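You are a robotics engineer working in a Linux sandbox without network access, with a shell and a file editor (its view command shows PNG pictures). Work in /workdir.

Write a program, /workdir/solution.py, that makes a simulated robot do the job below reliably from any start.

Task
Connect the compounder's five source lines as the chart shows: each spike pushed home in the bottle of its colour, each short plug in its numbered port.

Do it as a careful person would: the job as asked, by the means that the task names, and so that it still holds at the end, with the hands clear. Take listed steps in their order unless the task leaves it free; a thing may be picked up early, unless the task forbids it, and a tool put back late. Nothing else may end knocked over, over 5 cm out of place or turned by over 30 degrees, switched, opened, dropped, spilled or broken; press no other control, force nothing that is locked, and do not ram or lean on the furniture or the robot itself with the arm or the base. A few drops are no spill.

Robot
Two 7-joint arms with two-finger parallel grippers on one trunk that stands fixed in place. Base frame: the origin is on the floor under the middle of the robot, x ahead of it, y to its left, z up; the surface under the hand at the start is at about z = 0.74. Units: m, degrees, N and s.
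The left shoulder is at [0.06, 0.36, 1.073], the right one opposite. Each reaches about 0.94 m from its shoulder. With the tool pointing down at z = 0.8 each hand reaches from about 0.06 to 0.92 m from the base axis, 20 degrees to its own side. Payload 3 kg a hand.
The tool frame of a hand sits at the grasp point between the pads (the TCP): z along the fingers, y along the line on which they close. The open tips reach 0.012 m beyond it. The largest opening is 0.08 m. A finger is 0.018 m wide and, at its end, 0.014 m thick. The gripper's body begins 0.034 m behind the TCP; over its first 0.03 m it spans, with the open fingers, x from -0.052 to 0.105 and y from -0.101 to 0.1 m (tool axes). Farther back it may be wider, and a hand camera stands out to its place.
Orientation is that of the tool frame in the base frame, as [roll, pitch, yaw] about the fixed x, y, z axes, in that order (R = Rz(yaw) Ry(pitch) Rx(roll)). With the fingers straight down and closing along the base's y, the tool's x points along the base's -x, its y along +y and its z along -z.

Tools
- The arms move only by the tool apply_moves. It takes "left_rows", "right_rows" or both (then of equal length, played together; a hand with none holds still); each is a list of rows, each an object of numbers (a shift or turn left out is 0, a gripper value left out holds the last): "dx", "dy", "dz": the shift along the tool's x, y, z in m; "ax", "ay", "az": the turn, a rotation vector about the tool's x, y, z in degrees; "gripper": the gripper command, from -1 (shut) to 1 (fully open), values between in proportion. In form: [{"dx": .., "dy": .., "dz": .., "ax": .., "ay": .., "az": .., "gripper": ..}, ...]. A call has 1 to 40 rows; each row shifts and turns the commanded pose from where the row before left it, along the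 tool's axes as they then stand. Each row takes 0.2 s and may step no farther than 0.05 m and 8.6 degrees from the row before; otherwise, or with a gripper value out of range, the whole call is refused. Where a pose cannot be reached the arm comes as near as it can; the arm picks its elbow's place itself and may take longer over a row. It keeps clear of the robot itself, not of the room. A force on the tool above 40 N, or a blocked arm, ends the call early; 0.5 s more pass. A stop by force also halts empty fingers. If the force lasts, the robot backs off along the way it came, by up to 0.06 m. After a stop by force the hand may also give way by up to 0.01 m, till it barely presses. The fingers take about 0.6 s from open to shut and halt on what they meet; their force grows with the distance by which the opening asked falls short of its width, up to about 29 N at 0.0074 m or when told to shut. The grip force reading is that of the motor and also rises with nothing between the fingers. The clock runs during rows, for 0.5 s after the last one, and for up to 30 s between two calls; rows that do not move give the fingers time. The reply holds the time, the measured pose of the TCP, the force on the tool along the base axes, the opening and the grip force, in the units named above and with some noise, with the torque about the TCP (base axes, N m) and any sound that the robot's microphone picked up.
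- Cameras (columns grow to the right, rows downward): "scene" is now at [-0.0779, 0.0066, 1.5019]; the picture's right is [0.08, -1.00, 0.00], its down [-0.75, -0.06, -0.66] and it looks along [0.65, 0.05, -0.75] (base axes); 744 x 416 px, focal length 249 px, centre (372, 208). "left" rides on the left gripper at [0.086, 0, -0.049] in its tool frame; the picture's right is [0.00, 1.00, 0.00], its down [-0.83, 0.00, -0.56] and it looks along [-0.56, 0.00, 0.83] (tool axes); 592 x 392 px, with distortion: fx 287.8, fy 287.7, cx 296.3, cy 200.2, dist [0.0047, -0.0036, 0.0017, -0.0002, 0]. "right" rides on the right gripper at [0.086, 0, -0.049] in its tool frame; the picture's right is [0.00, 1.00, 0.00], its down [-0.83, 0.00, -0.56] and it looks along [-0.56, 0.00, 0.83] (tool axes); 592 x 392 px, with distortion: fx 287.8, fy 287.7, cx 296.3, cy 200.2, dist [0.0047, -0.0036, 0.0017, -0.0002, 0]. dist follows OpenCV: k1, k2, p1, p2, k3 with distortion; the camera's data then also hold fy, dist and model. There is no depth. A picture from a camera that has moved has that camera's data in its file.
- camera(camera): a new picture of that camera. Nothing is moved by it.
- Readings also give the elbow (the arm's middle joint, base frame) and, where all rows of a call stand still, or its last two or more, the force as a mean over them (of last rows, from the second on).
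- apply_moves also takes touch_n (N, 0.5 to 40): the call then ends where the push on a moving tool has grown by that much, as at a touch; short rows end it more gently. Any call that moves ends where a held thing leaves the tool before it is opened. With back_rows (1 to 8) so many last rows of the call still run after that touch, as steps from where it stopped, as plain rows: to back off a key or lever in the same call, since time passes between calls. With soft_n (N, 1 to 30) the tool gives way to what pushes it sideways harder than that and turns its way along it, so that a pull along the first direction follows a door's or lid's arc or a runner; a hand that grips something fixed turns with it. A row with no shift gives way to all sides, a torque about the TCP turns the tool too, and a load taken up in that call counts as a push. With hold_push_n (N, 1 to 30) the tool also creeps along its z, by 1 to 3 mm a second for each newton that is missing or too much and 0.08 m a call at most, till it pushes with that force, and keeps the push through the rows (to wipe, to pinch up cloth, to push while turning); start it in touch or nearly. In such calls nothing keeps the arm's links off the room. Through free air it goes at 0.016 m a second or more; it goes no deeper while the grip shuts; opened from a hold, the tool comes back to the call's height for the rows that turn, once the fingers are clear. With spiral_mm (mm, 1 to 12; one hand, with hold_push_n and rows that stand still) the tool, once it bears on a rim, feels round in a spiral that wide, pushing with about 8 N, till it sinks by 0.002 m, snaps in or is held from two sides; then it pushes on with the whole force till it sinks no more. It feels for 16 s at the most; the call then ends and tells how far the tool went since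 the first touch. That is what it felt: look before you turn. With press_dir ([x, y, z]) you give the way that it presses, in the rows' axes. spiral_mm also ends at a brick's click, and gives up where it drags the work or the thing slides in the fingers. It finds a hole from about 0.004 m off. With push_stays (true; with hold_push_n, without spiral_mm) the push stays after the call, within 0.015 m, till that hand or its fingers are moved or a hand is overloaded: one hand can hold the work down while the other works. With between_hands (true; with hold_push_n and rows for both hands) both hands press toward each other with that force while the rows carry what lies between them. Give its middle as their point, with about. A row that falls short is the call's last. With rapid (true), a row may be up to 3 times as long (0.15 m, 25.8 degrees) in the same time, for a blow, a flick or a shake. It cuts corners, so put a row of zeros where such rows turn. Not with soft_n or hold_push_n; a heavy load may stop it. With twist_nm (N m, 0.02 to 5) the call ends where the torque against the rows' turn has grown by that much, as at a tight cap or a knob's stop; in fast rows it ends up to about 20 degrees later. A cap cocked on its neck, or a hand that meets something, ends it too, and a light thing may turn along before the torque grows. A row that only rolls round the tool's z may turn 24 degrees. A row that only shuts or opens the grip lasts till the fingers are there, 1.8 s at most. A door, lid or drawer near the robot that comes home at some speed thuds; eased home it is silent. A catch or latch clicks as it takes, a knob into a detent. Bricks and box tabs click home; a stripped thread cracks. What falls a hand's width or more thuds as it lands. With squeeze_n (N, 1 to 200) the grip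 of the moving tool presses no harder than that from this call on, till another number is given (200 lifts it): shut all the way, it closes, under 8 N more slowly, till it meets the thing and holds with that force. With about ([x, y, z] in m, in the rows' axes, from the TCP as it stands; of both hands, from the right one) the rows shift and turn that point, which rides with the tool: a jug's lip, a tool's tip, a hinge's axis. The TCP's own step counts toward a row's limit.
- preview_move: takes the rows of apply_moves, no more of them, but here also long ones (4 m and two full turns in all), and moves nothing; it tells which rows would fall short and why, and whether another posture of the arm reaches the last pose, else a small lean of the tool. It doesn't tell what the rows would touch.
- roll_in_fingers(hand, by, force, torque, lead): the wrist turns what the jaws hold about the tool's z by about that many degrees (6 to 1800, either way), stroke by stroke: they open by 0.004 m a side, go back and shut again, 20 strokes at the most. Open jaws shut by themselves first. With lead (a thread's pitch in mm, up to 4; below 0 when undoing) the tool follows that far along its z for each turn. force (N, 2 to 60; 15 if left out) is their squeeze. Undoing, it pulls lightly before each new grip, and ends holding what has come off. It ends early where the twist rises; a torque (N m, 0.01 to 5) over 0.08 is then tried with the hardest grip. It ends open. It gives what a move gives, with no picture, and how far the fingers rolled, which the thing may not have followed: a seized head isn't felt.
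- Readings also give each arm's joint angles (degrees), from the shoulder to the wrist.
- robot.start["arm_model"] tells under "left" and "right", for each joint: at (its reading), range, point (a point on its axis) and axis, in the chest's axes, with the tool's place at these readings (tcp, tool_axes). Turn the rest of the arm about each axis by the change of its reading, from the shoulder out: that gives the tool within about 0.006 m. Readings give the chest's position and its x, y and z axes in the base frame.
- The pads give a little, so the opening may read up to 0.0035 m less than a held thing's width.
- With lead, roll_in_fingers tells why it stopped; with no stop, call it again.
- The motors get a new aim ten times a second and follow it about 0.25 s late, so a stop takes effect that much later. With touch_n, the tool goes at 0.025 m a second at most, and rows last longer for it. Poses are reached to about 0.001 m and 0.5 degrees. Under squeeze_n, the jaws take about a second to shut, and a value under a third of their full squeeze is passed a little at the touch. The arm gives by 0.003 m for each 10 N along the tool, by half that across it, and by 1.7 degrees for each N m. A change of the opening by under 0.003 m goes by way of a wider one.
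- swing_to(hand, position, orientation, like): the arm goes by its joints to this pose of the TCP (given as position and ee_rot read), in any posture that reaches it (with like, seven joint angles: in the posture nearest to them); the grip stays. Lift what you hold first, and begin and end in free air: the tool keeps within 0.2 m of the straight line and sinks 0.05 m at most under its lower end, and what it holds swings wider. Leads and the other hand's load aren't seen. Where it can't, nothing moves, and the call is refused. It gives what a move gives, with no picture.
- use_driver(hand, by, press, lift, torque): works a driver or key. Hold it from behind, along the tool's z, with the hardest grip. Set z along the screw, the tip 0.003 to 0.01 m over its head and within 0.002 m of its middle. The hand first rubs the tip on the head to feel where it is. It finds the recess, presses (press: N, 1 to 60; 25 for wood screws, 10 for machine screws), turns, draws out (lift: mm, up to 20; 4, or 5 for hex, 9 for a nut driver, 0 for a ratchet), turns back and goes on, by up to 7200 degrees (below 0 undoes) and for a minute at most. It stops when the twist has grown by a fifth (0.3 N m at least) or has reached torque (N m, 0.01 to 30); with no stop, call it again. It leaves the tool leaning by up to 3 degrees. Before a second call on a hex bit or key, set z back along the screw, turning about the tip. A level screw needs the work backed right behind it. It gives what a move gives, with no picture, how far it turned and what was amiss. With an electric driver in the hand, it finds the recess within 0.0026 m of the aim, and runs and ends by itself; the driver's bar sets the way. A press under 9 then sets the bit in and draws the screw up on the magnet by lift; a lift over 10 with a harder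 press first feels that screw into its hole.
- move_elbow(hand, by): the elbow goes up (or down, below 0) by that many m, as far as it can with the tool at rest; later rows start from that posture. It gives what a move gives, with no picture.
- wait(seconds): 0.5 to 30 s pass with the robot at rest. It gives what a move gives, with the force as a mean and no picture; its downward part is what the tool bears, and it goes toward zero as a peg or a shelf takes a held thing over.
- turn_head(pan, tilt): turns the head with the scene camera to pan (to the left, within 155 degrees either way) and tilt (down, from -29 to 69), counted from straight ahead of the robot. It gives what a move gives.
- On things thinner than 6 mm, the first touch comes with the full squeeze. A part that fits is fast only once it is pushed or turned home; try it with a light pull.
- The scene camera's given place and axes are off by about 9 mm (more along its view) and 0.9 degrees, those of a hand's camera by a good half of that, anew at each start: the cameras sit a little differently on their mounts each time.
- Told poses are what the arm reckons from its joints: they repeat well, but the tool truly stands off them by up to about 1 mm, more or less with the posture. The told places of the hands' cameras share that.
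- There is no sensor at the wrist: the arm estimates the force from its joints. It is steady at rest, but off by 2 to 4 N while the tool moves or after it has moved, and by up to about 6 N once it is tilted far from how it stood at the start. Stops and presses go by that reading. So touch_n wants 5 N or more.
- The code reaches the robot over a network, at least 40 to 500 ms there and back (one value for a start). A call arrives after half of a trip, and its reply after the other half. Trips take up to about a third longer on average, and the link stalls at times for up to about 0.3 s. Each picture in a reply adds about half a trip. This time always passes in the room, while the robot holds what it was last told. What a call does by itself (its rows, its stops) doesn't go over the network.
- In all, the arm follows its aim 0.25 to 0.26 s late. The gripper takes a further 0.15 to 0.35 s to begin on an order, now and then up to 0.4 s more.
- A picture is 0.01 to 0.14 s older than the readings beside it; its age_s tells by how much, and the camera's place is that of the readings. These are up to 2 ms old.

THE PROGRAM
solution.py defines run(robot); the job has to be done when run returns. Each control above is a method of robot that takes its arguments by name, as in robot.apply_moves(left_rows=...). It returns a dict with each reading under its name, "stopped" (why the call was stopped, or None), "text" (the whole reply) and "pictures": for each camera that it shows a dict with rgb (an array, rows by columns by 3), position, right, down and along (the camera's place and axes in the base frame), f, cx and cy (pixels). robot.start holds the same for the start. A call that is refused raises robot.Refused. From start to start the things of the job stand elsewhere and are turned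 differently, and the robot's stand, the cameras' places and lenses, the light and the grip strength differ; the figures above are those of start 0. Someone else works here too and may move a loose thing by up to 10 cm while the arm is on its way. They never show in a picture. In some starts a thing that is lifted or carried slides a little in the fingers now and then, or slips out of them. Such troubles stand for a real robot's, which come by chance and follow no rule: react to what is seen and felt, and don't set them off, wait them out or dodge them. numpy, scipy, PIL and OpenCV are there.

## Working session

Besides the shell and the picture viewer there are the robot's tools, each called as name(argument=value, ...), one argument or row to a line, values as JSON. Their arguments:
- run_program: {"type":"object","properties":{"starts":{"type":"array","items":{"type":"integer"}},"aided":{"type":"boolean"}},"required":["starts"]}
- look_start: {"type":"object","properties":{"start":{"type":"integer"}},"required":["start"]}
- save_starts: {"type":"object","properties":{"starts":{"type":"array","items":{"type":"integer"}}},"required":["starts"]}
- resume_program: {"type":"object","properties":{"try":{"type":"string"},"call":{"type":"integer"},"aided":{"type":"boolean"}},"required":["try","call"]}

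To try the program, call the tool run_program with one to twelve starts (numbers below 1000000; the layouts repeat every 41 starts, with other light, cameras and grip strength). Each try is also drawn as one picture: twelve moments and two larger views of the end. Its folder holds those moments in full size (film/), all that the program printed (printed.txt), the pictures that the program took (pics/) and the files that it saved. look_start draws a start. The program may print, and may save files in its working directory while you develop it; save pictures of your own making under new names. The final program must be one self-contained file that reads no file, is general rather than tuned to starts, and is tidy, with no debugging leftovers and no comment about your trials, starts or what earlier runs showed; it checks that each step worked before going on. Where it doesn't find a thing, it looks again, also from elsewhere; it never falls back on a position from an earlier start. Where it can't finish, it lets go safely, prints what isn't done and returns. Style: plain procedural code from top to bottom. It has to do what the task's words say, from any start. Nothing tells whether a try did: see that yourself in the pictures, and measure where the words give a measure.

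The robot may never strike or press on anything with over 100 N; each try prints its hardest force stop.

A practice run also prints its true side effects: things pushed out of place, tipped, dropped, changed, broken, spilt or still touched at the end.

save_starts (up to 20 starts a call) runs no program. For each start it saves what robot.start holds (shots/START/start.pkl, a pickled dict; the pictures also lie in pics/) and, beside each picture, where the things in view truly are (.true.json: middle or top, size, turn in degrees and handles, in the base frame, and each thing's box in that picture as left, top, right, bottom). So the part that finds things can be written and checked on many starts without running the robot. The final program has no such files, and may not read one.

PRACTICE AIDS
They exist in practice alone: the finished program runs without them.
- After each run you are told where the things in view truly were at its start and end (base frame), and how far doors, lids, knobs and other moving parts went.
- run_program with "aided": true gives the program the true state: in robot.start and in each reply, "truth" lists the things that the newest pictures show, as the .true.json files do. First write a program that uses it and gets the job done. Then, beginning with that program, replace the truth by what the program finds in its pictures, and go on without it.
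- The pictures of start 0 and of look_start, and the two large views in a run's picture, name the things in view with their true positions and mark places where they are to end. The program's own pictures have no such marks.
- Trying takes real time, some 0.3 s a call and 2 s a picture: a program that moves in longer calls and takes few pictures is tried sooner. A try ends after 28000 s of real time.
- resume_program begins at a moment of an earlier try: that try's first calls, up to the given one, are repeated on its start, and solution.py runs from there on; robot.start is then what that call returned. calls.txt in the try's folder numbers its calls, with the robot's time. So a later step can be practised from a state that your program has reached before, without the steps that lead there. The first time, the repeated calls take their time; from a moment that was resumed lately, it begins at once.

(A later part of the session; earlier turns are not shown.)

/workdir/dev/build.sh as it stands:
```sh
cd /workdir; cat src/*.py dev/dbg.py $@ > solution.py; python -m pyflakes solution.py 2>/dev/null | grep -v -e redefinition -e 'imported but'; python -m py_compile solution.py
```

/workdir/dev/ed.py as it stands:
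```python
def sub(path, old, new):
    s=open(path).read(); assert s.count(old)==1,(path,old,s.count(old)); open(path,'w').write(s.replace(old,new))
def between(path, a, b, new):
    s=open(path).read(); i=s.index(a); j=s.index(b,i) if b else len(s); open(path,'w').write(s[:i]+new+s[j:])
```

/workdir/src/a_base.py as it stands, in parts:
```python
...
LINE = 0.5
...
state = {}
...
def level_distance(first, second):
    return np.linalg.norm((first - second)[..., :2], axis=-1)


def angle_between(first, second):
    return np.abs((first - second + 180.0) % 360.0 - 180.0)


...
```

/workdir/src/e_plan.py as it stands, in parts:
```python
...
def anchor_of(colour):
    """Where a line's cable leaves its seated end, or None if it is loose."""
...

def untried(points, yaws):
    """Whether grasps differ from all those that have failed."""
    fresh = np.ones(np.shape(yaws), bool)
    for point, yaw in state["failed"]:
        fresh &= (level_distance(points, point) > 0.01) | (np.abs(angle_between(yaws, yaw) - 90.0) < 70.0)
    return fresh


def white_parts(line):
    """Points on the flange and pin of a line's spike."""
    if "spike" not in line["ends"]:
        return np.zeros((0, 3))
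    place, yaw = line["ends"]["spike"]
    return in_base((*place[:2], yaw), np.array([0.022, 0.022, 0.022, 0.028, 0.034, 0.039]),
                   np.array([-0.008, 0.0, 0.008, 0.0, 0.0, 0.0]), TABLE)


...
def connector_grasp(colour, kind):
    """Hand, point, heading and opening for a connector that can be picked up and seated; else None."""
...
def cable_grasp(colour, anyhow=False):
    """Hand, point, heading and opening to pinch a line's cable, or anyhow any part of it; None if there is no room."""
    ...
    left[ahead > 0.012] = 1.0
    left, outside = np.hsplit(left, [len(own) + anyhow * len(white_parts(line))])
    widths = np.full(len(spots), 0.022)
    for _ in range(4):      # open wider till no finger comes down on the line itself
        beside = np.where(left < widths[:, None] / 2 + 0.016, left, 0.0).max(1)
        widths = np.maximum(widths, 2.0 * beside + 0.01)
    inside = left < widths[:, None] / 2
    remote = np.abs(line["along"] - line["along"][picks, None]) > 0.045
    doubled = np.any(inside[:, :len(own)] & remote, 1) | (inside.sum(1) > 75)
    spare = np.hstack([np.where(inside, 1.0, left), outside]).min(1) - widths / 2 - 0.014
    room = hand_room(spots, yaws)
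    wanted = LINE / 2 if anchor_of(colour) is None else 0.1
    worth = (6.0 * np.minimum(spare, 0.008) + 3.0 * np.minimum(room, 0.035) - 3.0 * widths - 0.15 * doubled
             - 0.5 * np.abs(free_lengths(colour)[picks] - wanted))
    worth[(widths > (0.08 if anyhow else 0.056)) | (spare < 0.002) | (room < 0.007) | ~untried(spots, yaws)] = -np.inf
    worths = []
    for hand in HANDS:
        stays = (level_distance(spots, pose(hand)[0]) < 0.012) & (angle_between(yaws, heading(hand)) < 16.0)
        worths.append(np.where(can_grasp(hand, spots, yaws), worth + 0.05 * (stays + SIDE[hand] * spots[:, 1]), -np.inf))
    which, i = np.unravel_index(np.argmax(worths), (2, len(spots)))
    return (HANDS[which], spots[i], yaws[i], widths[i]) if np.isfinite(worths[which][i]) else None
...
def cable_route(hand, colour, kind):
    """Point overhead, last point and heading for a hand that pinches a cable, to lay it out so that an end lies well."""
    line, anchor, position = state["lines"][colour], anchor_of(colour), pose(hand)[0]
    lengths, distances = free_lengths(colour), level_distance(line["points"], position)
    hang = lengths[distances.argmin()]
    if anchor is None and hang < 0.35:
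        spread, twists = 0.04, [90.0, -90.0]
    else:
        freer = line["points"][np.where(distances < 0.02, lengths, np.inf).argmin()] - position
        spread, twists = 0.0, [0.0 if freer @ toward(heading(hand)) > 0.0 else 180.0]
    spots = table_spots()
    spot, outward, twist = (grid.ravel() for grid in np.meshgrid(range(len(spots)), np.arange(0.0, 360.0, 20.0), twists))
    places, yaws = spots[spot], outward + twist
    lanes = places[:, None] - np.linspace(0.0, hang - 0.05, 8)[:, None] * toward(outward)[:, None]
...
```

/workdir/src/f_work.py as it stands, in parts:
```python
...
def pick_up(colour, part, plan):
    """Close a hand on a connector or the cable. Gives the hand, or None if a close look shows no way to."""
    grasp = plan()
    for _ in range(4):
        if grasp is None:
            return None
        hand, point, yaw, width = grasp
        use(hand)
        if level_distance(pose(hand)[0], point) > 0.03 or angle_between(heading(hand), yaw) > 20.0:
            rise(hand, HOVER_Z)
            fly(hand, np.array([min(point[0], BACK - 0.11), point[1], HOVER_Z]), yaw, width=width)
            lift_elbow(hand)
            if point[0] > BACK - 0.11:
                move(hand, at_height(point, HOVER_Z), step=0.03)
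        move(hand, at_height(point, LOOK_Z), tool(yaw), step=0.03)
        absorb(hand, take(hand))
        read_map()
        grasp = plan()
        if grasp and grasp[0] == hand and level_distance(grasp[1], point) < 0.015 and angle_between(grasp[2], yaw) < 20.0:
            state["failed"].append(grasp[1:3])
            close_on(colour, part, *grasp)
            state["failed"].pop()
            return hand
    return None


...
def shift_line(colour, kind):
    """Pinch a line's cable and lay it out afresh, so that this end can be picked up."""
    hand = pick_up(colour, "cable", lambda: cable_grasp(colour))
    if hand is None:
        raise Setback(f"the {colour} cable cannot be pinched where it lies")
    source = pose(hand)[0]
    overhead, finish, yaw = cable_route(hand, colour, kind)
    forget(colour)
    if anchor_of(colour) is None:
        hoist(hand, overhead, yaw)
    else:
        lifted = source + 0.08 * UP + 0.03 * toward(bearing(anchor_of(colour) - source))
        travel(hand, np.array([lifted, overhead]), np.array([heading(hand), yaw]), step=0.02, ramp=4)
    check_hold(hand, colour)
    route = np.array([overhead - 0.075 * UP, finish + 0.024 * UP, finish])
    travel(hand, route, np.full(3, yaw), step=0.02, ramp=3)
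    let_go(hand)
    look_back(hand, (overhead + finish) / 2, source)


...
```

View /workdir/v/a.png

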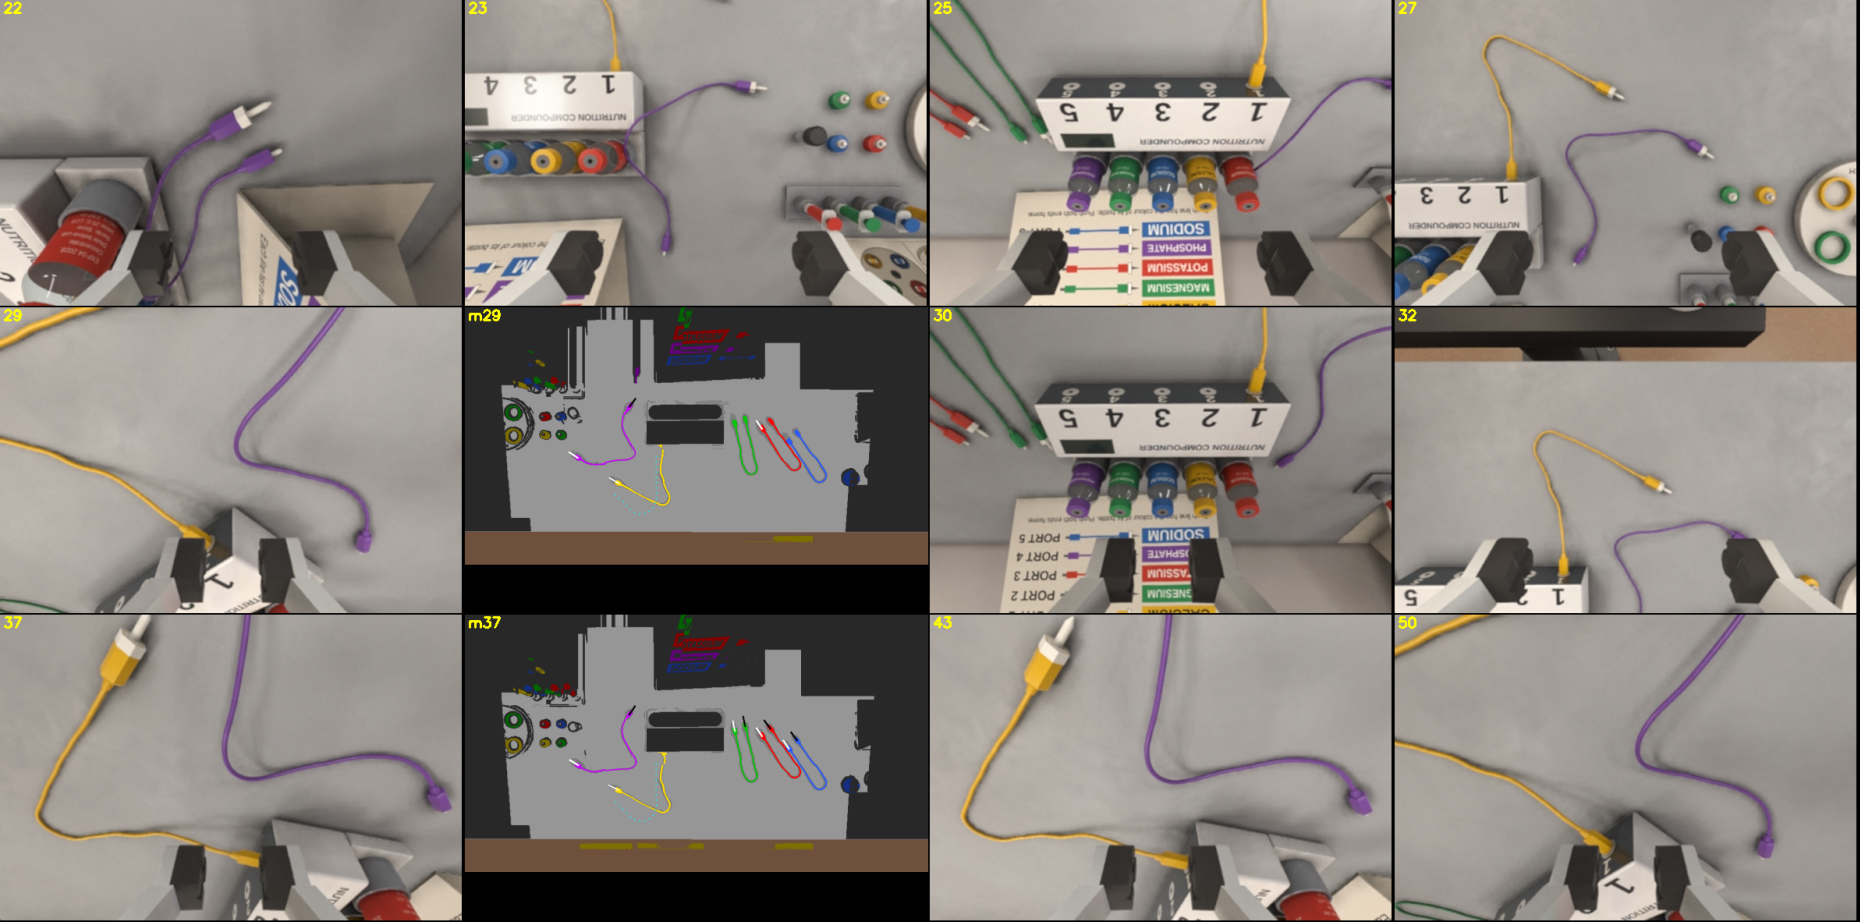

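```bash
cd /workdir && cat > /tmp/e.py <<'E'
exec(open('/workdir/dev/ed.py').read())
between('src/e_plan.py','def untried(points, yaws):','def white_parts','''def untried(points, yaws):
    """Whether grasps differ from all those that have failed; a cable that was missed may arch over a stretch."""
    fresh = np.ones(np.shape(yaws), bool)
    for part, point, yaw in state["failed"]:
        if part == "cable":
            fresh &= level_distance(points, point) > 0.04
        else:
            fresh &= (level_distance(points, point) > 0.01) | (np.abs(angle_between(yaws, yaw) - 90.0) < 70.0)
    return fresh


''')
sub('src/f_work.py','state["failed"].append(grasp[1:3])','state["failed"].append((part, *grasp[1:3]))')
sub('src/e_plan.py','''    doubled = np.any(inside[:, :len(own)] & remote, 1) | (inside.sum(1) > 75)
''','''    doubled = np.any(inside[:, :len(own)] & remote, 1) | ((inside.sum(1) > 75) & (not anyhow))
''')
sub('src/e_plan.py','''    wanted = LINE / 2 if anchor_of(colour) is None else 0.1
''','''    wanted = 0.1 if anchor_of(colour) is not None else LINE if anyhow else LINE / 2
''')
sub('src/f_work.py','''    """Pinch a line's cable and lay it out afresh, so that this end can be picked up."""
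    hand = pick_up(colour, "cable", lambda: cable_grasp(colour))
''','''    """Pinch a line's cable and lay it out afresh, so that this end can be picked up.

    If that has not helped, a loose line is lifted by its spike, so that a fold or a twist falls out of it.
    """
    by_spike = anchor_of(colour) is None and len(state["shifted"][colour, kind]) % 2
    hand = by_spike and pick_up(colour, "spike", lambda: connector_grasp(colour, "spike"))
    hand = hand or pick_up(colour, "cable", lambda: cable_grasp(colour))
''')
sub('src/e_plan.py','''    hang = lengths[distances.argmin()]
''','''    hang = min(lengths[distances.argmin()], LINE - 0.05)
''')
E
python /tmp/e.py && python dev/t19.py && grep -n "def cable_route" -A36 src/e_plan.py
```

```text
035_start15 (7, 8, 14, 15) {'red': False, 'yellow': False, 'green': False, 'blue': False, 'purple': True} None None
035_start15 (7, 8, 14, 15, 16) {'red': False, 'yellow': False, 'green': False, 'blue': False, 'purple': True} None ('left', array([0.801, 0.234, 0.743]), np.float64(270.0), np.float64(0.05397953117607822))
[0.6869 0.2993 0.784 ] [0.0176]
035_start15 (7, 8, 14, 15, 16, 20) {'red': False, 'yellow': False, 'green': False, 'blue': False, 'purple': True} None ('left', array([0.7982, 0.2327, 0.743 ]), np.float64(255.0), np.float64(0.045713263860097955))
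[0.7039 0.3081 0.784 ] [0.0128]
035_start11 (7, 8, 14, 15) {'red': False, 'yellow': True, 'green': False, 'blue': False, 'purple': False} None ('left', array([0.7337, 0.3075, 0.743 ]), np.float64(90.0), np.float64(0.049384615384615575))
[0.4056 0.2425 0.784 ] [0.012]
035_start11 (7, 8, 14, 15, 16) {'red': False, 'yellow': True, 'green': False, 'blue': False, 'purple': False} None ('left', array([0.7251, 0.3117, 0.743 ]), np.float64(90.0), np.float64(0.0441666666666669))
[0.4131 0.2477 0.784 ] [0.02]
035_start11 (7, 8, 14, 15, 16, 21) {'red': False, 'yellow': True, 'green': False, 'blue': False, 'purple': False} None ('left', array([0.7248, 0.3132, 0.743 ]), np.float64(90.0), np.float64(0.043571428571428365))
[0.4151 0.2457 0.784 ] [0.018]
237:def cable_route(hand, colour, kind):
238-    """Point overhead, last point and heading for a hand that pinches a cable, to lay it out so that an end lies well."""
239-    line, anchor, position = state["lines"][colour], anchor_of(colour), pose(hand)[0]
240-    lengths, distances = free_lengths(colour), level_distance(line["points"], position)
241-    hang = min(lengths[distances.argmin()], LINE - 0.05)
242-    if anchor is None and hang < 0.35:
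243-        spread, twists = 0.04, [90.0, -90.0]
244-    else:
245-        freer = line["points"][np.where(distances < 0.02, lengths, np.inf).argmin()] - position
246-        spread, twists = 0.0, [0.0 if freer @ toward(heading(hand)) > 0.0 else 180.0]
247-    spots = table_spots()
248-    spot, outward, twist = (grid.ravel() for grid in np.meshgrid(range(len(spots)), np.arange(0.0, 360.0, 20.0), twists))
249-    places, yaws = spots[spot], outward + twist
250-    lanes = places[:, None] - np.linspace(0.0, hang - 0.05, 8)[:, None] * toward(outward)[:, None]
251-    route = np.stack([at_height(places + 0.01 * toward(outward), TABLE + hang + 0.06),
252-                      at_height(lanes[:, -1], GRASP_Z + 0.016)], 1)
253-    usable = (passable(hand, route, yaws[:, None]) & (hand_room(route[:, 1], yaws) > 0.025)
254-              & (on_map(state["edge_room"], route[:, 1]) > 0.04))
255-    if anchor is not None:
256-        usable &= ((np.linalg.norm(route - anchor, axis=2).max(1) < LINE - 0.07 - hang)
257-                   & (angle_between(outward, bearing(places - anchor)) < 80.0))
258-    for place, yaw in state["shifted"][colour, kind][-4:]:       # what has not helped is not done again
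259-        usable &= (level_distance(places, place) > 0.06) | (angle_between(outward, yaw) > 30.0)
260-    if not usable.any():
261-        raise Setback(f"there is no free place for the {colour} line")
262-    places, outward, lanes, route, yaws = (values[usable] for values in (places, outward, lanes, route, yaws))
263-    worth = (lane_worth(colour, kind, places, outward, lanes, spread) - 0.03 * level_distance(places, position)
264-             - 0.00004 * angle_between(yaws, heading(hand)))
265-    i = worth.argmax()
266-    state["shifted"][colour, kind].append((places[i], outward[i]))
267-    return *route[i], yaws[i]
268-
269-
270-def clearance(points):
271-    return np.minimum(on_map(state["room"], points), gap_to_unit(points))
272-
273-
```

```bash
cd /workdir && sh dev/build.sh; cp -r src dev/src_v6
```

```text
(no output)
```

run_program(
  starts=[20,21,22,23,24,25,26,27,28,29,30,93],
)

```text
start 20: the program ran to its end; ended at 1778 s after 896 calls; force stops 0; side effects: none; picture: runs/037_start20/film.png
truly, at the start (base frame, m): red source line middle [0.745, -0.325, 0.748]; red line spike middle [0.828, -0.226, 0.747], turned -51.0 degrees; red line plug middle [0.854, -0.261, 0.746], turned -51.0 degrees; yellow source line middle [0.525, 0.304, 0.743]; yellow line spike middle [0.657, 0.3, 0.747], turned -102.0 degrees; yellow line plug middle [0.645, 0.257, 0.746], turned -102.0 degrees; blue source line middle [0.627, -0.331, 0.744]; blue line spike middle [0.758, -0.323, 0.747], turned -96.0 degrees; blue line plug middle [0.75, -0.369, 0.746], turned -98.0 degrees; green source line middle [0.578, -0.294, 0.744]; green line spike middle [0.688, -0.219, 0.747], turned -61.0 degrees; green line plug middle [0.7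, -0.259, 0.746], turned -69.0 degrees; purple source line middle [0.609, 0.164, 0.743]; purple line spike middle [0.726, 0.224, 0.747], turned -73.0 degrees; purple line plug middle [0.737, 0.181, 0.746], turned -73.0 degrees; potassium bottle middle [0.702, 0.106, 0.814], turned -81.0 degrees
truly, at the end (base frame, m): red source line middle [0.612, 0.08, 0.827]; red line spike middle [0.702, 0.106, 0.872], turned 149.0 degrees; yellow source line middle [0.633, 0.016, 0.835]; yellow line spike middle [0.711, 0.05, 0.872], turned 98.0 degrees; yellow line plug middle [0.571, 0.085, 0.772], turned -80.0 degrees; blue source line middle [0.669, -0.079, 0.838]; blue line spike middle [0.721, -0.006, 0.872], turned -81.0 degrees; blue line plug middle [0.536, -0.041, 0.749], turned -40.0 degrees; green source line middle [0.631, -0.046, 0.832]; green line spike middle [0.729, -0.063, 0.872], turned 99.0 degrees; purple source line middle [0.658, -0.086, 0.85]; purple line spike middle [0.739, -0.119, 0.872], turned 94.0 degrees; purple line plug middle [0.599, -0.084, 0.771], turned 99.0 degrees; pump rotor middle [0.455, -0.742, 0.759], turned -70.0 degrees; pump roller middle [0.365, -0.75, 0.75], turned 90.0 degrees; pump drive middle [0.415, -0.89, 0.811], turned -90.0 degrees
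Setback: the fingers did not close on the purple cable.
Setback: the blue line cannot be taken where it lies.
Setback: the blue line cannot be taken where it lies.
Setback: the blue line cannot be taken where it lies.
Setback: the blue line cannot be taken where it lies.
Setback: the blue line cannot be taken where it lies.
Setback: the blue line cannot be taken where it lies.
Setback: the blue line cannot be taken where it lies.
Setback: the fingers did not close on the purple cable.
Setback: there is no free place for the purple line.
Setback: the blue cable cannot be pinched where it lies.
Setback: the blue cable cannot be pinched where it lies.
Setback: the blue line cannot be taken where it lies.
Setback: the blue line cannot be taken where it lies.
Setback: the blue cable cannot be pinched where it lies.
Setback: the blue line cannot be taken where it lies.
Setback: the blue line cannot be taken where it lies.
Setback: the blue line cannot be taken where it lies.
Setback: the blue line cannot be taken where it lies.
Setback: the blue cable cannot be pinched where it lies.
Setback: the blue line cannot be taken where it lies.
Not done: the blue plug is not seated.

start 21: the program ran to its end; ended at 2154 s after 1111 calls; force stops 0; side effects: none; picture: runs/037_start21/film.png
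truly, at the start (base frame, m): red source line middle [0.762, -0.202, 0.743]; red line spike middle [0.886, -0.156, 0.747], turned -80.0 degrees; red line plug middle [0.891, -0.2, 0.746], turned -80.0 degrees; yellow source line middle [0.632, 0.446, 0.743]; yellow line spike middle [0.76, 0.478, 0.747], turned -86.0 degrees; yellow line plug middle [0.761, 0.434, 0.746], turned -86.0 degrees; blue source line middle [0.63, -0.371, 0.743]; blue line spike middle [0.738, -0.296, 0.747], turned -65.0 degrees; blue line plug middle [0.754, -0.337, 0.746], turned -65.0 degrees; green source line middle [0.702, -0.155, 0.743]; green line spike middle [0.805, -0.074, 0.747], turned -62.0 degrees; green line plug middle [0.824, -0.114, 0.746], turned -62.0 degrees; purple source line middle [0.715, 0.382, 0.743]; purple line spike middle [0.845, 0.405, 0.747], turned -90.0 degrees; purple line plug middle [0.842, 0.361, 0.746], turned -90.0 degrees; phosphate bottle middle [0.796, 0.02, 0.814], turned -92.0 degrees
truly, at the end (base frame, m): red source line middle [0.729, 0.227, 0.835]; red line spike middle [0.803, 0.247, 0.872], turned -89.0 degrees; red line plug middle [0.667, 0.138, 0.772], turned 88.0 degrees; yellow source line middle [0.743, 0.276, 0.833]; yellow line spike middle [0.802, 0.191, 0.872], turned 101.0 degrees; yellow line plug middle [0.671, 0.252, 0.771], turned -92.0 degrees; blue source line middle [0.687, 0.101, 0.844]; blue line spike middle [0.8, 0.134, 0.872], turned 87.0 degrees; green source line middle [0.752, 0.16, 0.866]; green line spike middle [0.799, 0.077, 0.872], turned 95.0 degrees; green line plug middle [0.625, 0.097, 0.771], turned 139.0 degrees; purple source line middle [0.713, 0.112, 0.85]; purple line spike middle [0.796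, 0.02, 0.872], turned 87.0 degrees; purple line plug middle [0.665, 0.081, 0.771], turned -92.0 degrees; pump drive middle [0.515, -0.74, 0.811], turned -90.0 degrees; rotor guard middle [0.388, -0.745, 0.745], turned -93.0 degrees
Setback: the green line cannot be taken where it lies.
Setback: there is no free place for the blue line.
Setback: the green line cannot be taken where it lies.
Setback: the green line cannot be taken where it lies.
Setback: the green line cannot be taken where it lies.
Setback: the green line cannot be taken where it lies.
Setback: the green line cannot be taken where it lies.
Setback: the green line cannot be taken where it lies.
Setback: the green line cannot be taken where it lies.
Setback: the green line cannot be taken where it lies.
Setback: the green line cannot be taken where it lies.
Setback: the green line cannot be taken where it lies.
Setback: the green line cannot be taken where it lies.
Setback: the green line cannot be taken where it lies.
Setback: the green line cannot be taken where it lies.
Setback: the right hand fell short of its goal.
Setback: the right hand fell short of its goal.
Setback: the right hand fell short of its goal.
Setback: the green line cannot be taken where it lies.
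Setback: the green line cannot be taken where it lies.
Setback: the green line cannot be taken where it lies.
Setback: the green line cannot be taken where it lies.
Setback: the green line cannot be taken where it lies.
Not done: the green plug is not seated.

start 22: the program ran to its end; ended at 1132 s after 433 calls; force stops 1, the hardest at 40 N; side effects: none; picture: runs/037_start22/film.png
truly, at the start (base frame, m): red source line middle [0.767, -0.233, 0.744]; red line spike middle [0.895, -0.229, 0.747], turned -96.0 degrees; red line plug middle [0.888, -0.273, 0.746], turned -96.0 degrees; yellow source line middle [0.799, 0.375, 0.743]; yellow line spike middle [0.929, 0.353, 0.747], turned -109.0 degrees; yellow line plug middle [0.912, 0.312, 0.746], turned -109.0 degrees; blue source line middle [0.741, -0.312, 0.743]; blue line spike middle [0.861, -0.366, 0.747], turned -124.0 degrees; blue line plug middle [0.834, -0.401, 0.746], turned -124.0 degrees; green source line middle [0.662, -0.225, 0.743]; green line spike middle [0.78, -0.168, 0.747], turned -74.0 degrees; green line plug middle [0.79, -0.211, 0.746], turned -74.0 degrees; purple source line middle [0.655, 0.256, 0.743]; purple line spike middle [0.782, 0.29, 0.747], turned -85.0 degrees; purple line plug middle [0.784, 0.246, 0.746], turned -85.0 degrees; phosphate bottle middle [0.757, -0.085, 0.814], turned -86.0 degrees
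truly, at the end (base frame, m): red source line middle [0.678, 0.036, 0.85]; red line spike middle [0.74, 0.142, 0.872], turned 105.0 degrees; red line plug middle [0.616, 0.019, 0.772], turned -86.0 degrees; yellow source line middle [0.646, 0.052, 0.831]; yellow line spike middle [0.744, 0.086, 0.872], turned -86.0 degrees; yellow line plug middle [0.608, 0.133, 0.771], turned 94.0 degrees; blue source line middle [0.651, -0.01, 0.848]; blue line spike middle [0.749, 0.029, 0.872], turned 95.0 degrees; blue line plug middle [0.624, -0.094, 0.771], turned -86.0 degrees; green source line middle [0.663, 0.016, 0.836]; green line spike middle [0.753, -0.028, 0.872], turned -84.0 degrees; green line plug middle [0.612, 0.076, 0.771], turned -86.0 degrees; purple source line middle [0.679, -0.108, 0.829]; purple line spike middle [0.757, -0.085, 0.872], turned 86.0 degrees; purple line plug middle [0.62, -0.038, 0.771], turned 95.0 degrees; pump drive middle [0.465, -0.84, 0.811], turned -90.0 degrees
Setback: the left hand fell short of its goal.

start 23: the program ran to its end; ended at 789 s after 380 calls; force stops 0; side effects: none; picture: runs/037_start23/film.png
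truly, at the start (base frame, m): red source line middle [0.742, -0.233, 0.744]; red line spike middle [0.86, -0.26, 0.747], turned -116.0 degrees; red line plug middle [0.838, -0.299, 0.746], turned -116.0 degrees; yellow source line middle [0.555, 0.414, 0.743]; yellow line spike middle [0.686, 0.406, 0.747], turned -103.0 degrees; yellow line plug middle [0.674, 0.364, 0.746], turned -103.0 degrees; blue source line middle [0.578, -0.317, 0.743]; blue line spike middle [0.706, -0.346, 0.747], turned -112.0 degrees; blue line plug middle [0.686, -0.386, 0.746], turned -112.0 degrees; green source line middle [0.54, -0.21, 0.743]; green line spike middle [0.668, -0.18, 0.747], turned -87.0 degrees; green line plug middle [0.668, -0.224, 0.746], turned -87.0 degrees; purple source line middle [0.514, 0.264, 0.743]; purple line spike middle [0.643, 0.287, 0.747], turned -89.0 degrees; purple line plug middle [0.641, 0.243, 0.746], turned -89.0 degrees; potassium bottle middle [0.772, 0.131, 0.814], turned -99.0 degrees
truly, at the end (base frame, m): red source line middle [0.694, 0.046, 0.844]; red line spike middle [0.772, 0.131, 0.872], turned 125.0 degrees; red line plug middle [0.623, 0.038, 0.771], turned -99.0 degrees; yellow source line middle [0.676, 0.066, 0.835]; yellow line spike middle [0.763, 0.074, 0.872], turned 82.0 degrees; yellow line plug middle [0.641, 0.151, 0.772], turned -98.0 degrees; blue source line middle [0.66, 0.025, 0.833]; blue line spike middle [0.754, 0.018, 0.872], turned -19.0 degrees; blue line plug middle [0.605, -0.074, 0.772], turned -99.0 degrees; green source line middle [0.645, 0.003, 0.829]; green line spike middle [0.746, -0.038, 0.872], turned -97.0 degrees; green line plug middle [0.632, 0.095, 0.771], turned 82.0 degrees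; purple source line middle [0.635, -0.113, 0.833]; purple line spike middle [0.737, -0.095, 0.872], turned -129.0 degrees; purple line plug middle [0.614, -0.018, 0.771], turned 82.0 degrees; pump drive middle [0.415, -0.84, 0.811], turned -90.0 degrees

start 24: the program ran to its end; ended at 870 s after 391 calls; force stops 0; side effects: none; picture: runs/037_start24/film.png
truly, at the start (base frame, m): red source line middle [0.72, -0.197, 0.744]; red line spike middle [0.85, -0.178, 0.747], turned -101.0 degrees; red line plug middle [0.839, -0.221, 0.746], turned -101.0 degrees; yellow source line middle [0.52, 0.407, 0.744]; yellow line spike middle [0.643, 0.359, 0.747], turned -122.0 degrees; yellow line plug middle [0.613, 0.318, 0.747], turned -122.0 degrees; blue source line middle [0.512, -0.325, 0.743]; blue line spike middle [0.643, -0.32, 0.747], turned -98.0 degrees; blue line plug middle [0.634, -0.363, 0.746], turned -98.0 degrees; green source line middle [0.65, -0.248, 0.743]; green line spike middle [0.757, -0.172, 0.747], turned -65.0 degrees; green line plug middle [0.774, -0.213, 0.746], turned -65.0 degrees; purple source line middle [0.617, 0.319, 0.743]; purple line spike middle [0.747, 0.303, 0.747], turned -107.0 degrees; purple line plug middle [0.733, 0.261, 0.746], turned -106.0 degrees; potassium bottle middle [0.733, 0.145, 0.814], turned -89.0 degrees
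truly, at the end (base frame, m): red source line middle [0.67, 0.043, 0.838]; red line spike middle [0.733, 0.146, 0.872], turned 90.0 degrees; red line plug middle [0.602, 0.029, 0.771], turned -89.0 degrees; yellow source line middle [0.65, 0.092, 0.833]; yellow line spike middle [0.734, 0.089, 0.872], turned 92.0 degrees; yellow line plug middle [0.6, 0.143, 0.771], turned -88.0 degrees; blue source line middle [0.65, 0.015, 0.834]; blue line spike middle [0.736, 0.032, 0.872], turned -88.0 degrees; blue line plug middle [0.605, -0.085, 0.772], turned -89.0 degrees; green source line middle [0.661, -0.004, 0.832]; green line spike middle [0.736, -0.025, 0.872], turned 88.0 degrees; green line plug middle [0.601, 0.086, 0.772], turned -89.0 degrees; purple source line middle [0.66, -0.107, 0.824]; purple line spike middle [0.738, -0.083, 0.872], turned 89.0 degrees; purple line plug middle [0.604, -0.028, 0.771], turned 92.0 degrees; pump drive middle [0.415, -0.84, 0.811], turned -90.0 degrees

start 25: the program ran to its end; ended at 1183 s after 534 calls; force stops 1, the hardest at 40 N; side effects: none; picture: runs/037_start25/film.png
truly, at the start (base frame, m): red source line middle [0.549, -0.145, 0.745]; red line spike middle [0.678, -0.169, 0.747], turned -108.0 degrees; red line plug middle [0.651, -0.227, 0.746], turned -127.0 degrees; yellow source line middle [0.684, 0.399, 0.743]; yellow line spike middle [0.799, 0.461, 0.747], turned -71.0 degrees; yellow line plug middle [0.811, 0.419, 0.746], turned -71.0 degrees; blue source line middle [0.629, -0.206, 0.744]; blue line spike middle [0.76, -0.236, 0.747], turned -113.0 degrees; blue line plug middle [0.735, -0.27, 0.746], turned -105.0 degrees; green source line middle [0.634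, -0.131, 0.744]; green line spike middle [0.754, -0.08, 0.747], turned -79.0 degrees; green line plug middle [0.763, -0.122, 0.746], turned -76.0 degrees; purple source line middle [0.575, 0.302, 0.743]; purple line spike middle [0.695, 0.356, 0.747], turned -75.0 degrees; purple line plug middle [0.703, 0.312, 0.746], turned -76.0 degrees; potassium bottle middle [0.789, 0.24, 0.814], turned -83.0 degrees
truly, at the end (base frame, m): red source line middle [0.731, 0.185, 0.843]; red line spike middle [0.789, 0.24, 0.872], turned 130.0 degrees; red line plug middle [0.671, 0.111, 0.771], turned -84.0 degrees; yellow source line middle [0.717, 0.171, 0.844]; yellow line spike middle [0.796, 0.183, 0.872], turned 98.0 degrees; yellow line plug middle [0.657, 0.224, 0.772], turned -83.0 degrees; blue source line middle [0.709, 0.076, 0.852]; blue line spike middle [0.803, 0.127, 0.872], turned 98.0 degrees; blue line plug middle [0.685, -0.003, 0.771], turned -83.0 degrees; green source line middle [0.733, 0.164, 0.845]; green line spike middle [0.81, 0.07, 0.875], turned 99.0 degrees; green line plug middle [0.664, 0.167, 0.771], turned -83.0 degrees; purple source line middle [0.723, 0.072, 0.85]; purple line spike middle [0.817, 0.014, 0.872], turned -80.0 degrees; purple line plug middle [0.678, 0.054, 0.771], turned 98.0 degrees; pump drive middle [0.465, -0.74, 0.811], turned -90.0 degrees

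start 26: the program ran to its end; ended at 1908 s after 849 calls; force stops 0; side effects: none; picture: runs/037_start26/film.png
truly, at the start (base frame, m): red source line middle [0.704, -0.196, 0.743]; red line spike middle [0.831, -0.162, 0.747], turned -85.0 degrees; red line plug middle [0.833, -0.206, 0.746], turned -85.0 degrees; yellow source line middle [0.519, 0.471, 0.743]; yellow line spike middle [0.65, 0.481, 0.747], turned -95.0 degrees; yellow line plug middle [0.643, 0.438, 0.746], turned -95.0 degrees; blue source line middle [0.628, -0.273, 0.743]; blue line spike middle [0.759, -0.275, 0.747], turned -101.0 degrees; blue line plug middle [0.748, -0.318, 0.746], turned -101.0 degrees; green source line middle [0.657, -0.047, 0.743]; green line spike middle [0.778, -0.099, 0.747], turned -123.0 degrees; green line plug middle [0.751, -0.135, 0.746], turned -123.0 degrees; purple source line middle [0.573, 0.381, 0.743]; purple line spike middle [0.704, 0.374, 0.747], turned -103.0 degrees; purple line plug middle [0.691, 0.331, 0.746], turned -103.0 degrees; potassium bottle middle [0.672, 0.249, 0.814], turned -83.0 degrees
truly, at the end (base frame, m): red source line middle [0.604, 0.163, 0.855]; red line spike middle [0.679, 0.244, 0.872], turned 114.0 degrees; red line plug middle [0.602, 0.087, 0.772], turned -67.0 degrees; yellow source line middle [0.581, 0.17, 0.857]; yellow line spike middle [0.702, 0.192, 0.872], turned -59.0 degrees; yellow line plug middle [0.558, 0.192, 0.771], turned 113.0 degrees; blue source line middle [0.646, 0.075, 0.839]; blue line spike middle [0.725, 0.139, 0.872], turned 113.0 degrees; blue line plug middle [0.647, -0.018, 0.772], turned -67.0 degrees; green source line middle [0.756, -0.078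, 0.745]; green line spike middle [0.795, -0.115, 0.747], turned -133.0 degrees; purple source line middle [0.703, 0.042, 0.858]; purple line spike middle [0.769, 0.034, 0.873], turned -126.0 degrees; purple line plug middle [0.625, 0.035, 0.772], turned -67.0 degrees; pump drive middle [0.415, -0.74, 0.811], turned -90.0 degrees; pump leaflet middle [0.669, -0.74, 0.873], turned -90.0 degrees
Setback: the right hand was stopped on its way.
Setback: the right hand was stopped on its way.
Setback: the green line cannot be taken where it lies.
Setback: the green line cannot be taken where it lies.
Setback: the green line cannot be taken where it lies.
Setback: a finger came down on something beside the purple spike.
Setback: the green line cannot be taken where it lies.
Setback: the fingers did not close on the purple cable.
Setback: the green line cannot be taken where it lies.
Setback: the green line cannot be taken where it lies.
Setback: the green line cannot be taken where it lies.
Setback: the green line cannot be taken where it lies.
Setback: the green line cannot be taken where it lies.
Setback: the green line cannot be taken where it lies.
Setback: the green line cannot be taken where it lies.
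Setback: the green line cannot be taken where it lies.
Setback: the green line cannot be taken where it lies.
Setback: the green line cannot be taken where it lies.
Setback: the green line cannot be taken where it lies.
Setback: the green line cannot be taken where it lies.
Setback: the green line cannot be taken where it lies.
Not done: the green plug is not seated.
Not done: the green spike is not seated.

start 27: the program ran to its end; ended at 839 s after 375 calls; force stops 1, the hardest at 40 N; side effects: none; picture: runs/037_start27/film.png
truly, at the start (base frame, m): red source line middle [0.637, -0.227, 0.745]; red line spike middle [0.771, -0.25, 0.747], turned -104.0 degrees; red line plug middle [0.741, -0.296, 0.746], turned -112.0 degrees; yellow source line middle [0.548, 0.374, 0.743]; yellow line spike middle [0.677, 0.349, 0.747], turned -111.0 degrees; yellow line plug middle [0.659, 0.309, 0.746], turned -111.0 degrees; blue source line middle [0.515, -0.428, 0.743]; blue line spike middle [0.639, -0.386, 0.747], turned -81.0 degrees; blue line plug middle [0.644, -0.43, 0.746], turned -81.0 degrees; green source line middle [0.564, -0.212, 0.743]; green line spike middle [0.688, -0.167, 0.747], turned -80.0 degrees; green line plug middle [0.693, -0.211, 0.746], turned -80.0 degrees; purple source line middle [0.612, 0.247, 0.743]; purple line spike middle [0.739, 0.278, 0.747], turned -86.0 degrees; purple line plug middle [0.74, 0.234, 0.746], turned -86.0 degrees; potassium bottle middle [0.75, 0.13, 0.814], turned -96.0 degrees
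truly, at the end (base frame, m): red source line middle [0.682, 0.027, 0.854]; red line spike middle [0.751, 0.128, 0.872], turned -82.0 degrees; red line plug middle [0.606, 0.029, 0.771], turned 84.0 degrees; yellow source line middle [0.663, 0.171, 0.858]; yellow line spike middle [0.744, 0.073, 0.872], turned 78.0 degrees; yellow line plug middle [0.618, 0.143, 0.771], turned -96.0 degrees; blue source line middle [0.639, 0.008, 0.846]; blue line spike middle [0.739, 0.017, 0.874], turned -91.0 degrees; blue line plug middle [0.596, -0.084, 0.772], turned -96.0 degrees; green source line middle [0.642, -0.003, 0.844]; green line spike middle [0.734, -0.041, 0.872], turned -99.0 degrees; green line plug middle [0.612, 0.086, 0.772], turned -95.0 degrees; purple source line middle [0.628, -0.06, 0.839]; purple line spike middle [0.728, -0.097, 0.872], turned -82.0 degrees; purple line plug middle [0.601, -0.027, 0.771], turned -96.0 degrees; pump drive middle [0.415, -0.84, 0.811], turned -90.0 degrees

start 28: the program ran to its end; ended at 878 s after 373 calls; force stops 0; side effects: none; picture: runs/037_start28/film.png
truly, at the start (base frame, m): red source line middle [0.525, -0.351, 0.744]; red line spike middle [0.651, -0.315, 0.747], turned -82.0 degrees; red line plug middle [0.655, -0.358, 0.746], turned -85.0 degrees; yellow source line middle [0.507, 0.272, 0.743]; yellow line spike middle [0.633, 0.309, 0.747], turned -83.0 degrees; yellow line plug middle [0.636, 0.265, 0.746], turned -83.0 degrees; blue source line middle [0.623, -0.329, 0.743]; blue line spike middle [0.751, -0.306, 0.747], turned -90.0 degrees; blue line plug middle [0.75, -0.35, 0.746], turned -91.0 degrees; green source line middle [0.574, -0.257, 0.743];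 green line spike middle [0.698, -0.213, 0.747], turned -81.0 degrees; green line plug middle [0.702, -0.257, 0.746], turned -81.0 degrees; purple source line middle [0.587, 0.171, 0.743]; purple line spike middle [0.705, 0.23, 0.747], turned -73.0 degrees; purple line plug middle [0.715, 0.187, 0.746], turned -73.0 degrees; potassium bottle middle [0.75, 0.111, 0.814], turned -90.0 degrees
truly, at the end (base frame, m): red source line middle [0.687, 0.04, 0.833]; red line spike middle [0.75, 0.111, 0.872], turned -103.0 degrees; red line plug middle [0.617, -0.002, 0.771], turned -91.0 degrees; yellow source line middle [0.667, 0.032, 0.839]; yellow line spike middle [0.75, 0.054, 0.872], turned 60.0 degrees; yellow line plug middle [0.618, 0.112, 0.772], turned -89.0 degrees; blue source line middle [0.656, -0.012, 0.834]; blue line spike middle [0.75, -0.003, 0.872], turned -88.0 degrees; blue line plug middle [0.617, -0.116, 0.772], turned -91.0 degrees; green source line middle [0.659, -0.044, 0.831]; green line spike middle [0.75, -0.06, 0.872], turned 116.0 degrees; green line plug middle [0.618, 0.055, 0.772], turned 90.0 degrees; purple source line middle [0.667, -0.142, 0.826]; purple line spike middle [0.75, -0.117, 0.872], turned 78.0 degrees; purple line plug middle [0.617, -0.059, 0.771], turned 90.0 degrees; pump rotor middle [0.455, -0.742, 0.759], turned -70.0 degrees

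start 29: the program ran to its end; ended at 977 s after 432 calls; force stops 0; side effects: none; picture: runs/037_start29/film.png
truly, at the start (base frame, m): red source line middle [0.537, -0.326, 0.744]; red line spike middle [0.67, -0.303, 0.747], turned -90.0 degrees; red line plug middle [0.66, -0.36, 0.746], turned -95.0 degrees; yellow source line middle [0.696, 0.243, 0.743]; yellow line spike middle [0.805, 0.305, 0.747], turned -77.0 degrees; yellow line plug middle [0.829, 0.262, 0.746], turned -74.0 degrees; blue source line middle [0.646, -0.412, 0.743]; blue line spike middle [0.775, -0.435, 0.747], turned -110.0 degrees; blue line plug middle [0.758, -0.475, 0.746], turned -110.0 degrees; green source line middle [0.611, -0.276, 0.743]; green line spike middle [0.726, -0.214, 0.747], turned -72.0 degrees; green line plug middle [0.738, -0.258, 0.746], turned -75.0 degrees; purple source line middle [0.69, 0.215, 0.745]; purple line spike middle [0.821, 0.209, 0.747], turned -100.0 degrees; purple line plug middle [0.811, 0.17, 0.746], turned -101.0 degrees; potassium bottle middle [0.732, 0.09, 0.814], turned -99.0 degrees
truly, at the end (base frame, m): red source line middle [0.65, 0.044, 0.848]; red line spike middle [0.732, 0.09, 0.872], turned 90.0 degrees; red line plug middle [0.582, 0.0, 0.771], turned -100.0 degrees; yellow source line middle [0.661, 0.043, 0.834]; yellow line spike middle [0.723, 0.034, 0.872], turned 82.0 degrees; yellow line plug middle [0.601, 0.112, 0.772], turned -99.0 degrees; blue source line middle [0.603, -0.034, 0.84]; blue line spike middle [0.713, -0.022, 0.872], turned 82.0 degrees; blue line plug middle [0.564, -0.113, 0.772], turned -100.0 degrees; green source line middle [0.61, -0.047, 0.844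]; green line spike middle [0.704, -0.078, 0.872], turned 52.0 degrees; green line plug middle [0.592, 0.056, 0.772], turned -99.0 degrees; purple source line middle [0.635, -0.077, 0.851]; purple line spike middle [0.694, -0.134, 0.875], turned 172.0 degrees; purple line plug middle [0.573, -0.057, 0.771], turned -100.0 degrees; pump roller middle [0.415, -0.75, 0.75], turned 90.0 degrees

start 30: the program ran to its end; ended at 822 s after 386 calls; force stops 0; side effects: none; picture: runs/037_start30/film.png
truly, at the start (base frame, m): red source line middle [0.636, -0.179, 0.743]; red line spike middle [0.774, -0.199, 0.747], turned -110.0 degrees; red line plug middle [0.741, -0.237, 0.746], turned -97.0 degrees; yellow source line middle [0.653, 0.326, 0.743]; yellow line spike middle [0.762, 0.399, 0.747], turned -66.0 degrees; yellow line plug middle [0.778, 0.358, 0.746], turned -66.0 degrees; blue source line middle [0.567, -0.251, 0.743]; blue line spike middle [0.687, -0.306, 0.747], turned -125.0 degrees; blue line plug middle [0.659, -0.34, 0.746], turned -124.0 degrees; green source line middle [0.561, -0.149, 0.744]; green line spike middle [0.685, -0.107, 0.747], turned -80.0 degrees; green line plug middle [0.689, -0.151, 0.747], turned -84.0 degrees; purple source line middle [0.765, 0.262, 0.743]; purple line spike middle [0.888, 0.295, 0.747], turned -77.0 degrees; purple line plug middle [0.896, 0.252, 0.746], turned -77.0 degrees; potassium bottle middle [0.784, 0.194, 0.814], turned -95.0 degrees
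truly, at the end (base frame, m): red source line middle [0.705, 0.122, 0.837]; red line spike middle [0.784, 0.194, 0.872], turned 125.0 degrees; red line plug middle [0.642, 0.091, 0.772], turned -92.0 degrees; yellow source line middle [0.694, 0.231, 0.866]; yellow line spike middle [0.78, 0.137, 0.872], turned 63.0 degrees; yellow line plug middle [0.652, 0.205, 0.771], turned -95.0 degrees; blue source line middle [0.668, 0.073, 0.846]; blue line spike middle [0.774, 0.08, 0.872], turned -115.0 degrees; blue line plug middle [0.633, -0.022, 0.772], turned -95.0 degrees; green source line middle [0.678, 0.071, 0.849]; green line spike middle [0.77, 0.024, 0.872], turned -124.0 degrees; green line plug middle [0.647, 0.148, 0.771], turned 85.0 degrees; purple source line middle [0.654, 0.012, 0.859]; purple line spike middle [0.766, -0.033, 0.872], turned 87.0 degrees; purple line plug middle [0.638, 0.035, 0.772], turned -95.0 degrees; pump drive middle [0.465, -0.79, 0.811], turned -90.0 degrees

start 93: the program ran to its end; ended at 903 s after 393 calls; force stops 0; side effects: none; picture: runs/037_start93/film.png
truly, at the start (base frame, m): red source line middle [0.622, -0.382, 0.744]; red line spike middle [0.73, -0.303, 0.747], turned -64.0 degrees; red line plug middle [0.744, -0.345, 0.747], turned -62.0 degrees; yellow source line middle [0.628, 0.389, 0.743]; yellow line spike middle [0.755, 0.35, 0.747], turned -120.0 degrees; yellow line plug middle [0.731, 0.313, 0.746], turned -120.0 degrees; blue source line middle [0.736, -0.389, 0.743]; blue line spike middle [0.859, -0.347, 0.747], turned -81.0 degrees; blue line plug middle [0.865, -0.391, 0.746], turned -81.0 degrees; green source line middle [0.56, -0.236, 0.743]; green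 line spike middle [0.688, -0.206, 0.747], turned -87.0 degrees; green line plug middle [0.688, -0.25, 0.746], turned -87.0 degrees; purple source line middle [0.582, 0.188, 0.743]; purple line spike middle [0.712, 0.206, 0.747], turned -92.0 degrees; purple line plug middle [0.708, 0.162, 0.746], turned -92.0 degrees; potassium bottle middle [0.764, 0.098, 0.814], turned -86.0 degrees
truly, at the end (base frame, m): red source line middle [0.672, 0.054, 0.843]; red line spike middle [0.764, 0.098, 0.872], turned 94.0 degrees; red line plug middle [0.639, -0.025, 0.771], turned -86.0 degrees; yellow source line middle [0.687, 0.018, 0.835]; yellow line spike middle [0.768, 0.041, 0.872], turned 95.0 degrees; yellow line plug middle [0.631, 0.089, 0.772], turned -86.0 degrees; blue source line middle [0.658, -0.056, 0.846]; blue line spike middle [0.772, -0.015, 0.872], turned 93.0 degrees; blue line plug middle [0.647, -0.138, 0.772], turned -86.0 degrees; green source line middle [0.655, -0.045, 0.85]; green line spike middle [0.775, -0.072, 0.872], turned -84.0 degrees; green line plug middle [0.635, 0.032, 0.771], turned 94.0 degrees; purple source line middle [0.684, -0.068, 0.85]; purple line spike middle [0.779, -0.129, 0.872], turned -85.0 degrees; purple line plug middle [0.643, -0.082, 0.771], turned 94.0 degrees; pump rotor middle [0.455, -0.742, 0.759], turned -70.0 degrees
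```

```bash
cd /workdir; ls; wc -l src/*.py; cat dev/lg.sh; cat dev/build.sh; ls tries 2>/dev/null | tail -20
```

```text
__pycache__
dev
pics
runs
shots
solution.py
src
start0
v
  151 src/a_base.py
  234 src/b_arm.py
  308 src/c_unit.py
  219 src/d_map.py
  317 src/e_plan.py
  294 src/f_work.py
  134 src/z_main.py
 1657 total
# lg.sh run from to
grep -v -e leave_bottle -e 'hoist ->' -e 'close_on ->' -e 'as was asked' -e "sank.*snap" /workdir/runs/$1/log.txt | sed 's/; the commanded pose is now the measured one//; s/np.float64//; s/array//g' | cut -c1-220 | awk -F'[][]' -v a=${2:-0} -v b=${3:-99999} '$2>=a && $2<=b' | awk '/   shot/{printf "(%s) ",$3; next}{print}'
cd /workdir; cat src/*.py dev/dbg.py $@ > solution.py; python -m pyflakes solution.py 2>/dev/null | grep -v -e redefinition -e 'imported but'; python -m py_compile solution.py
```

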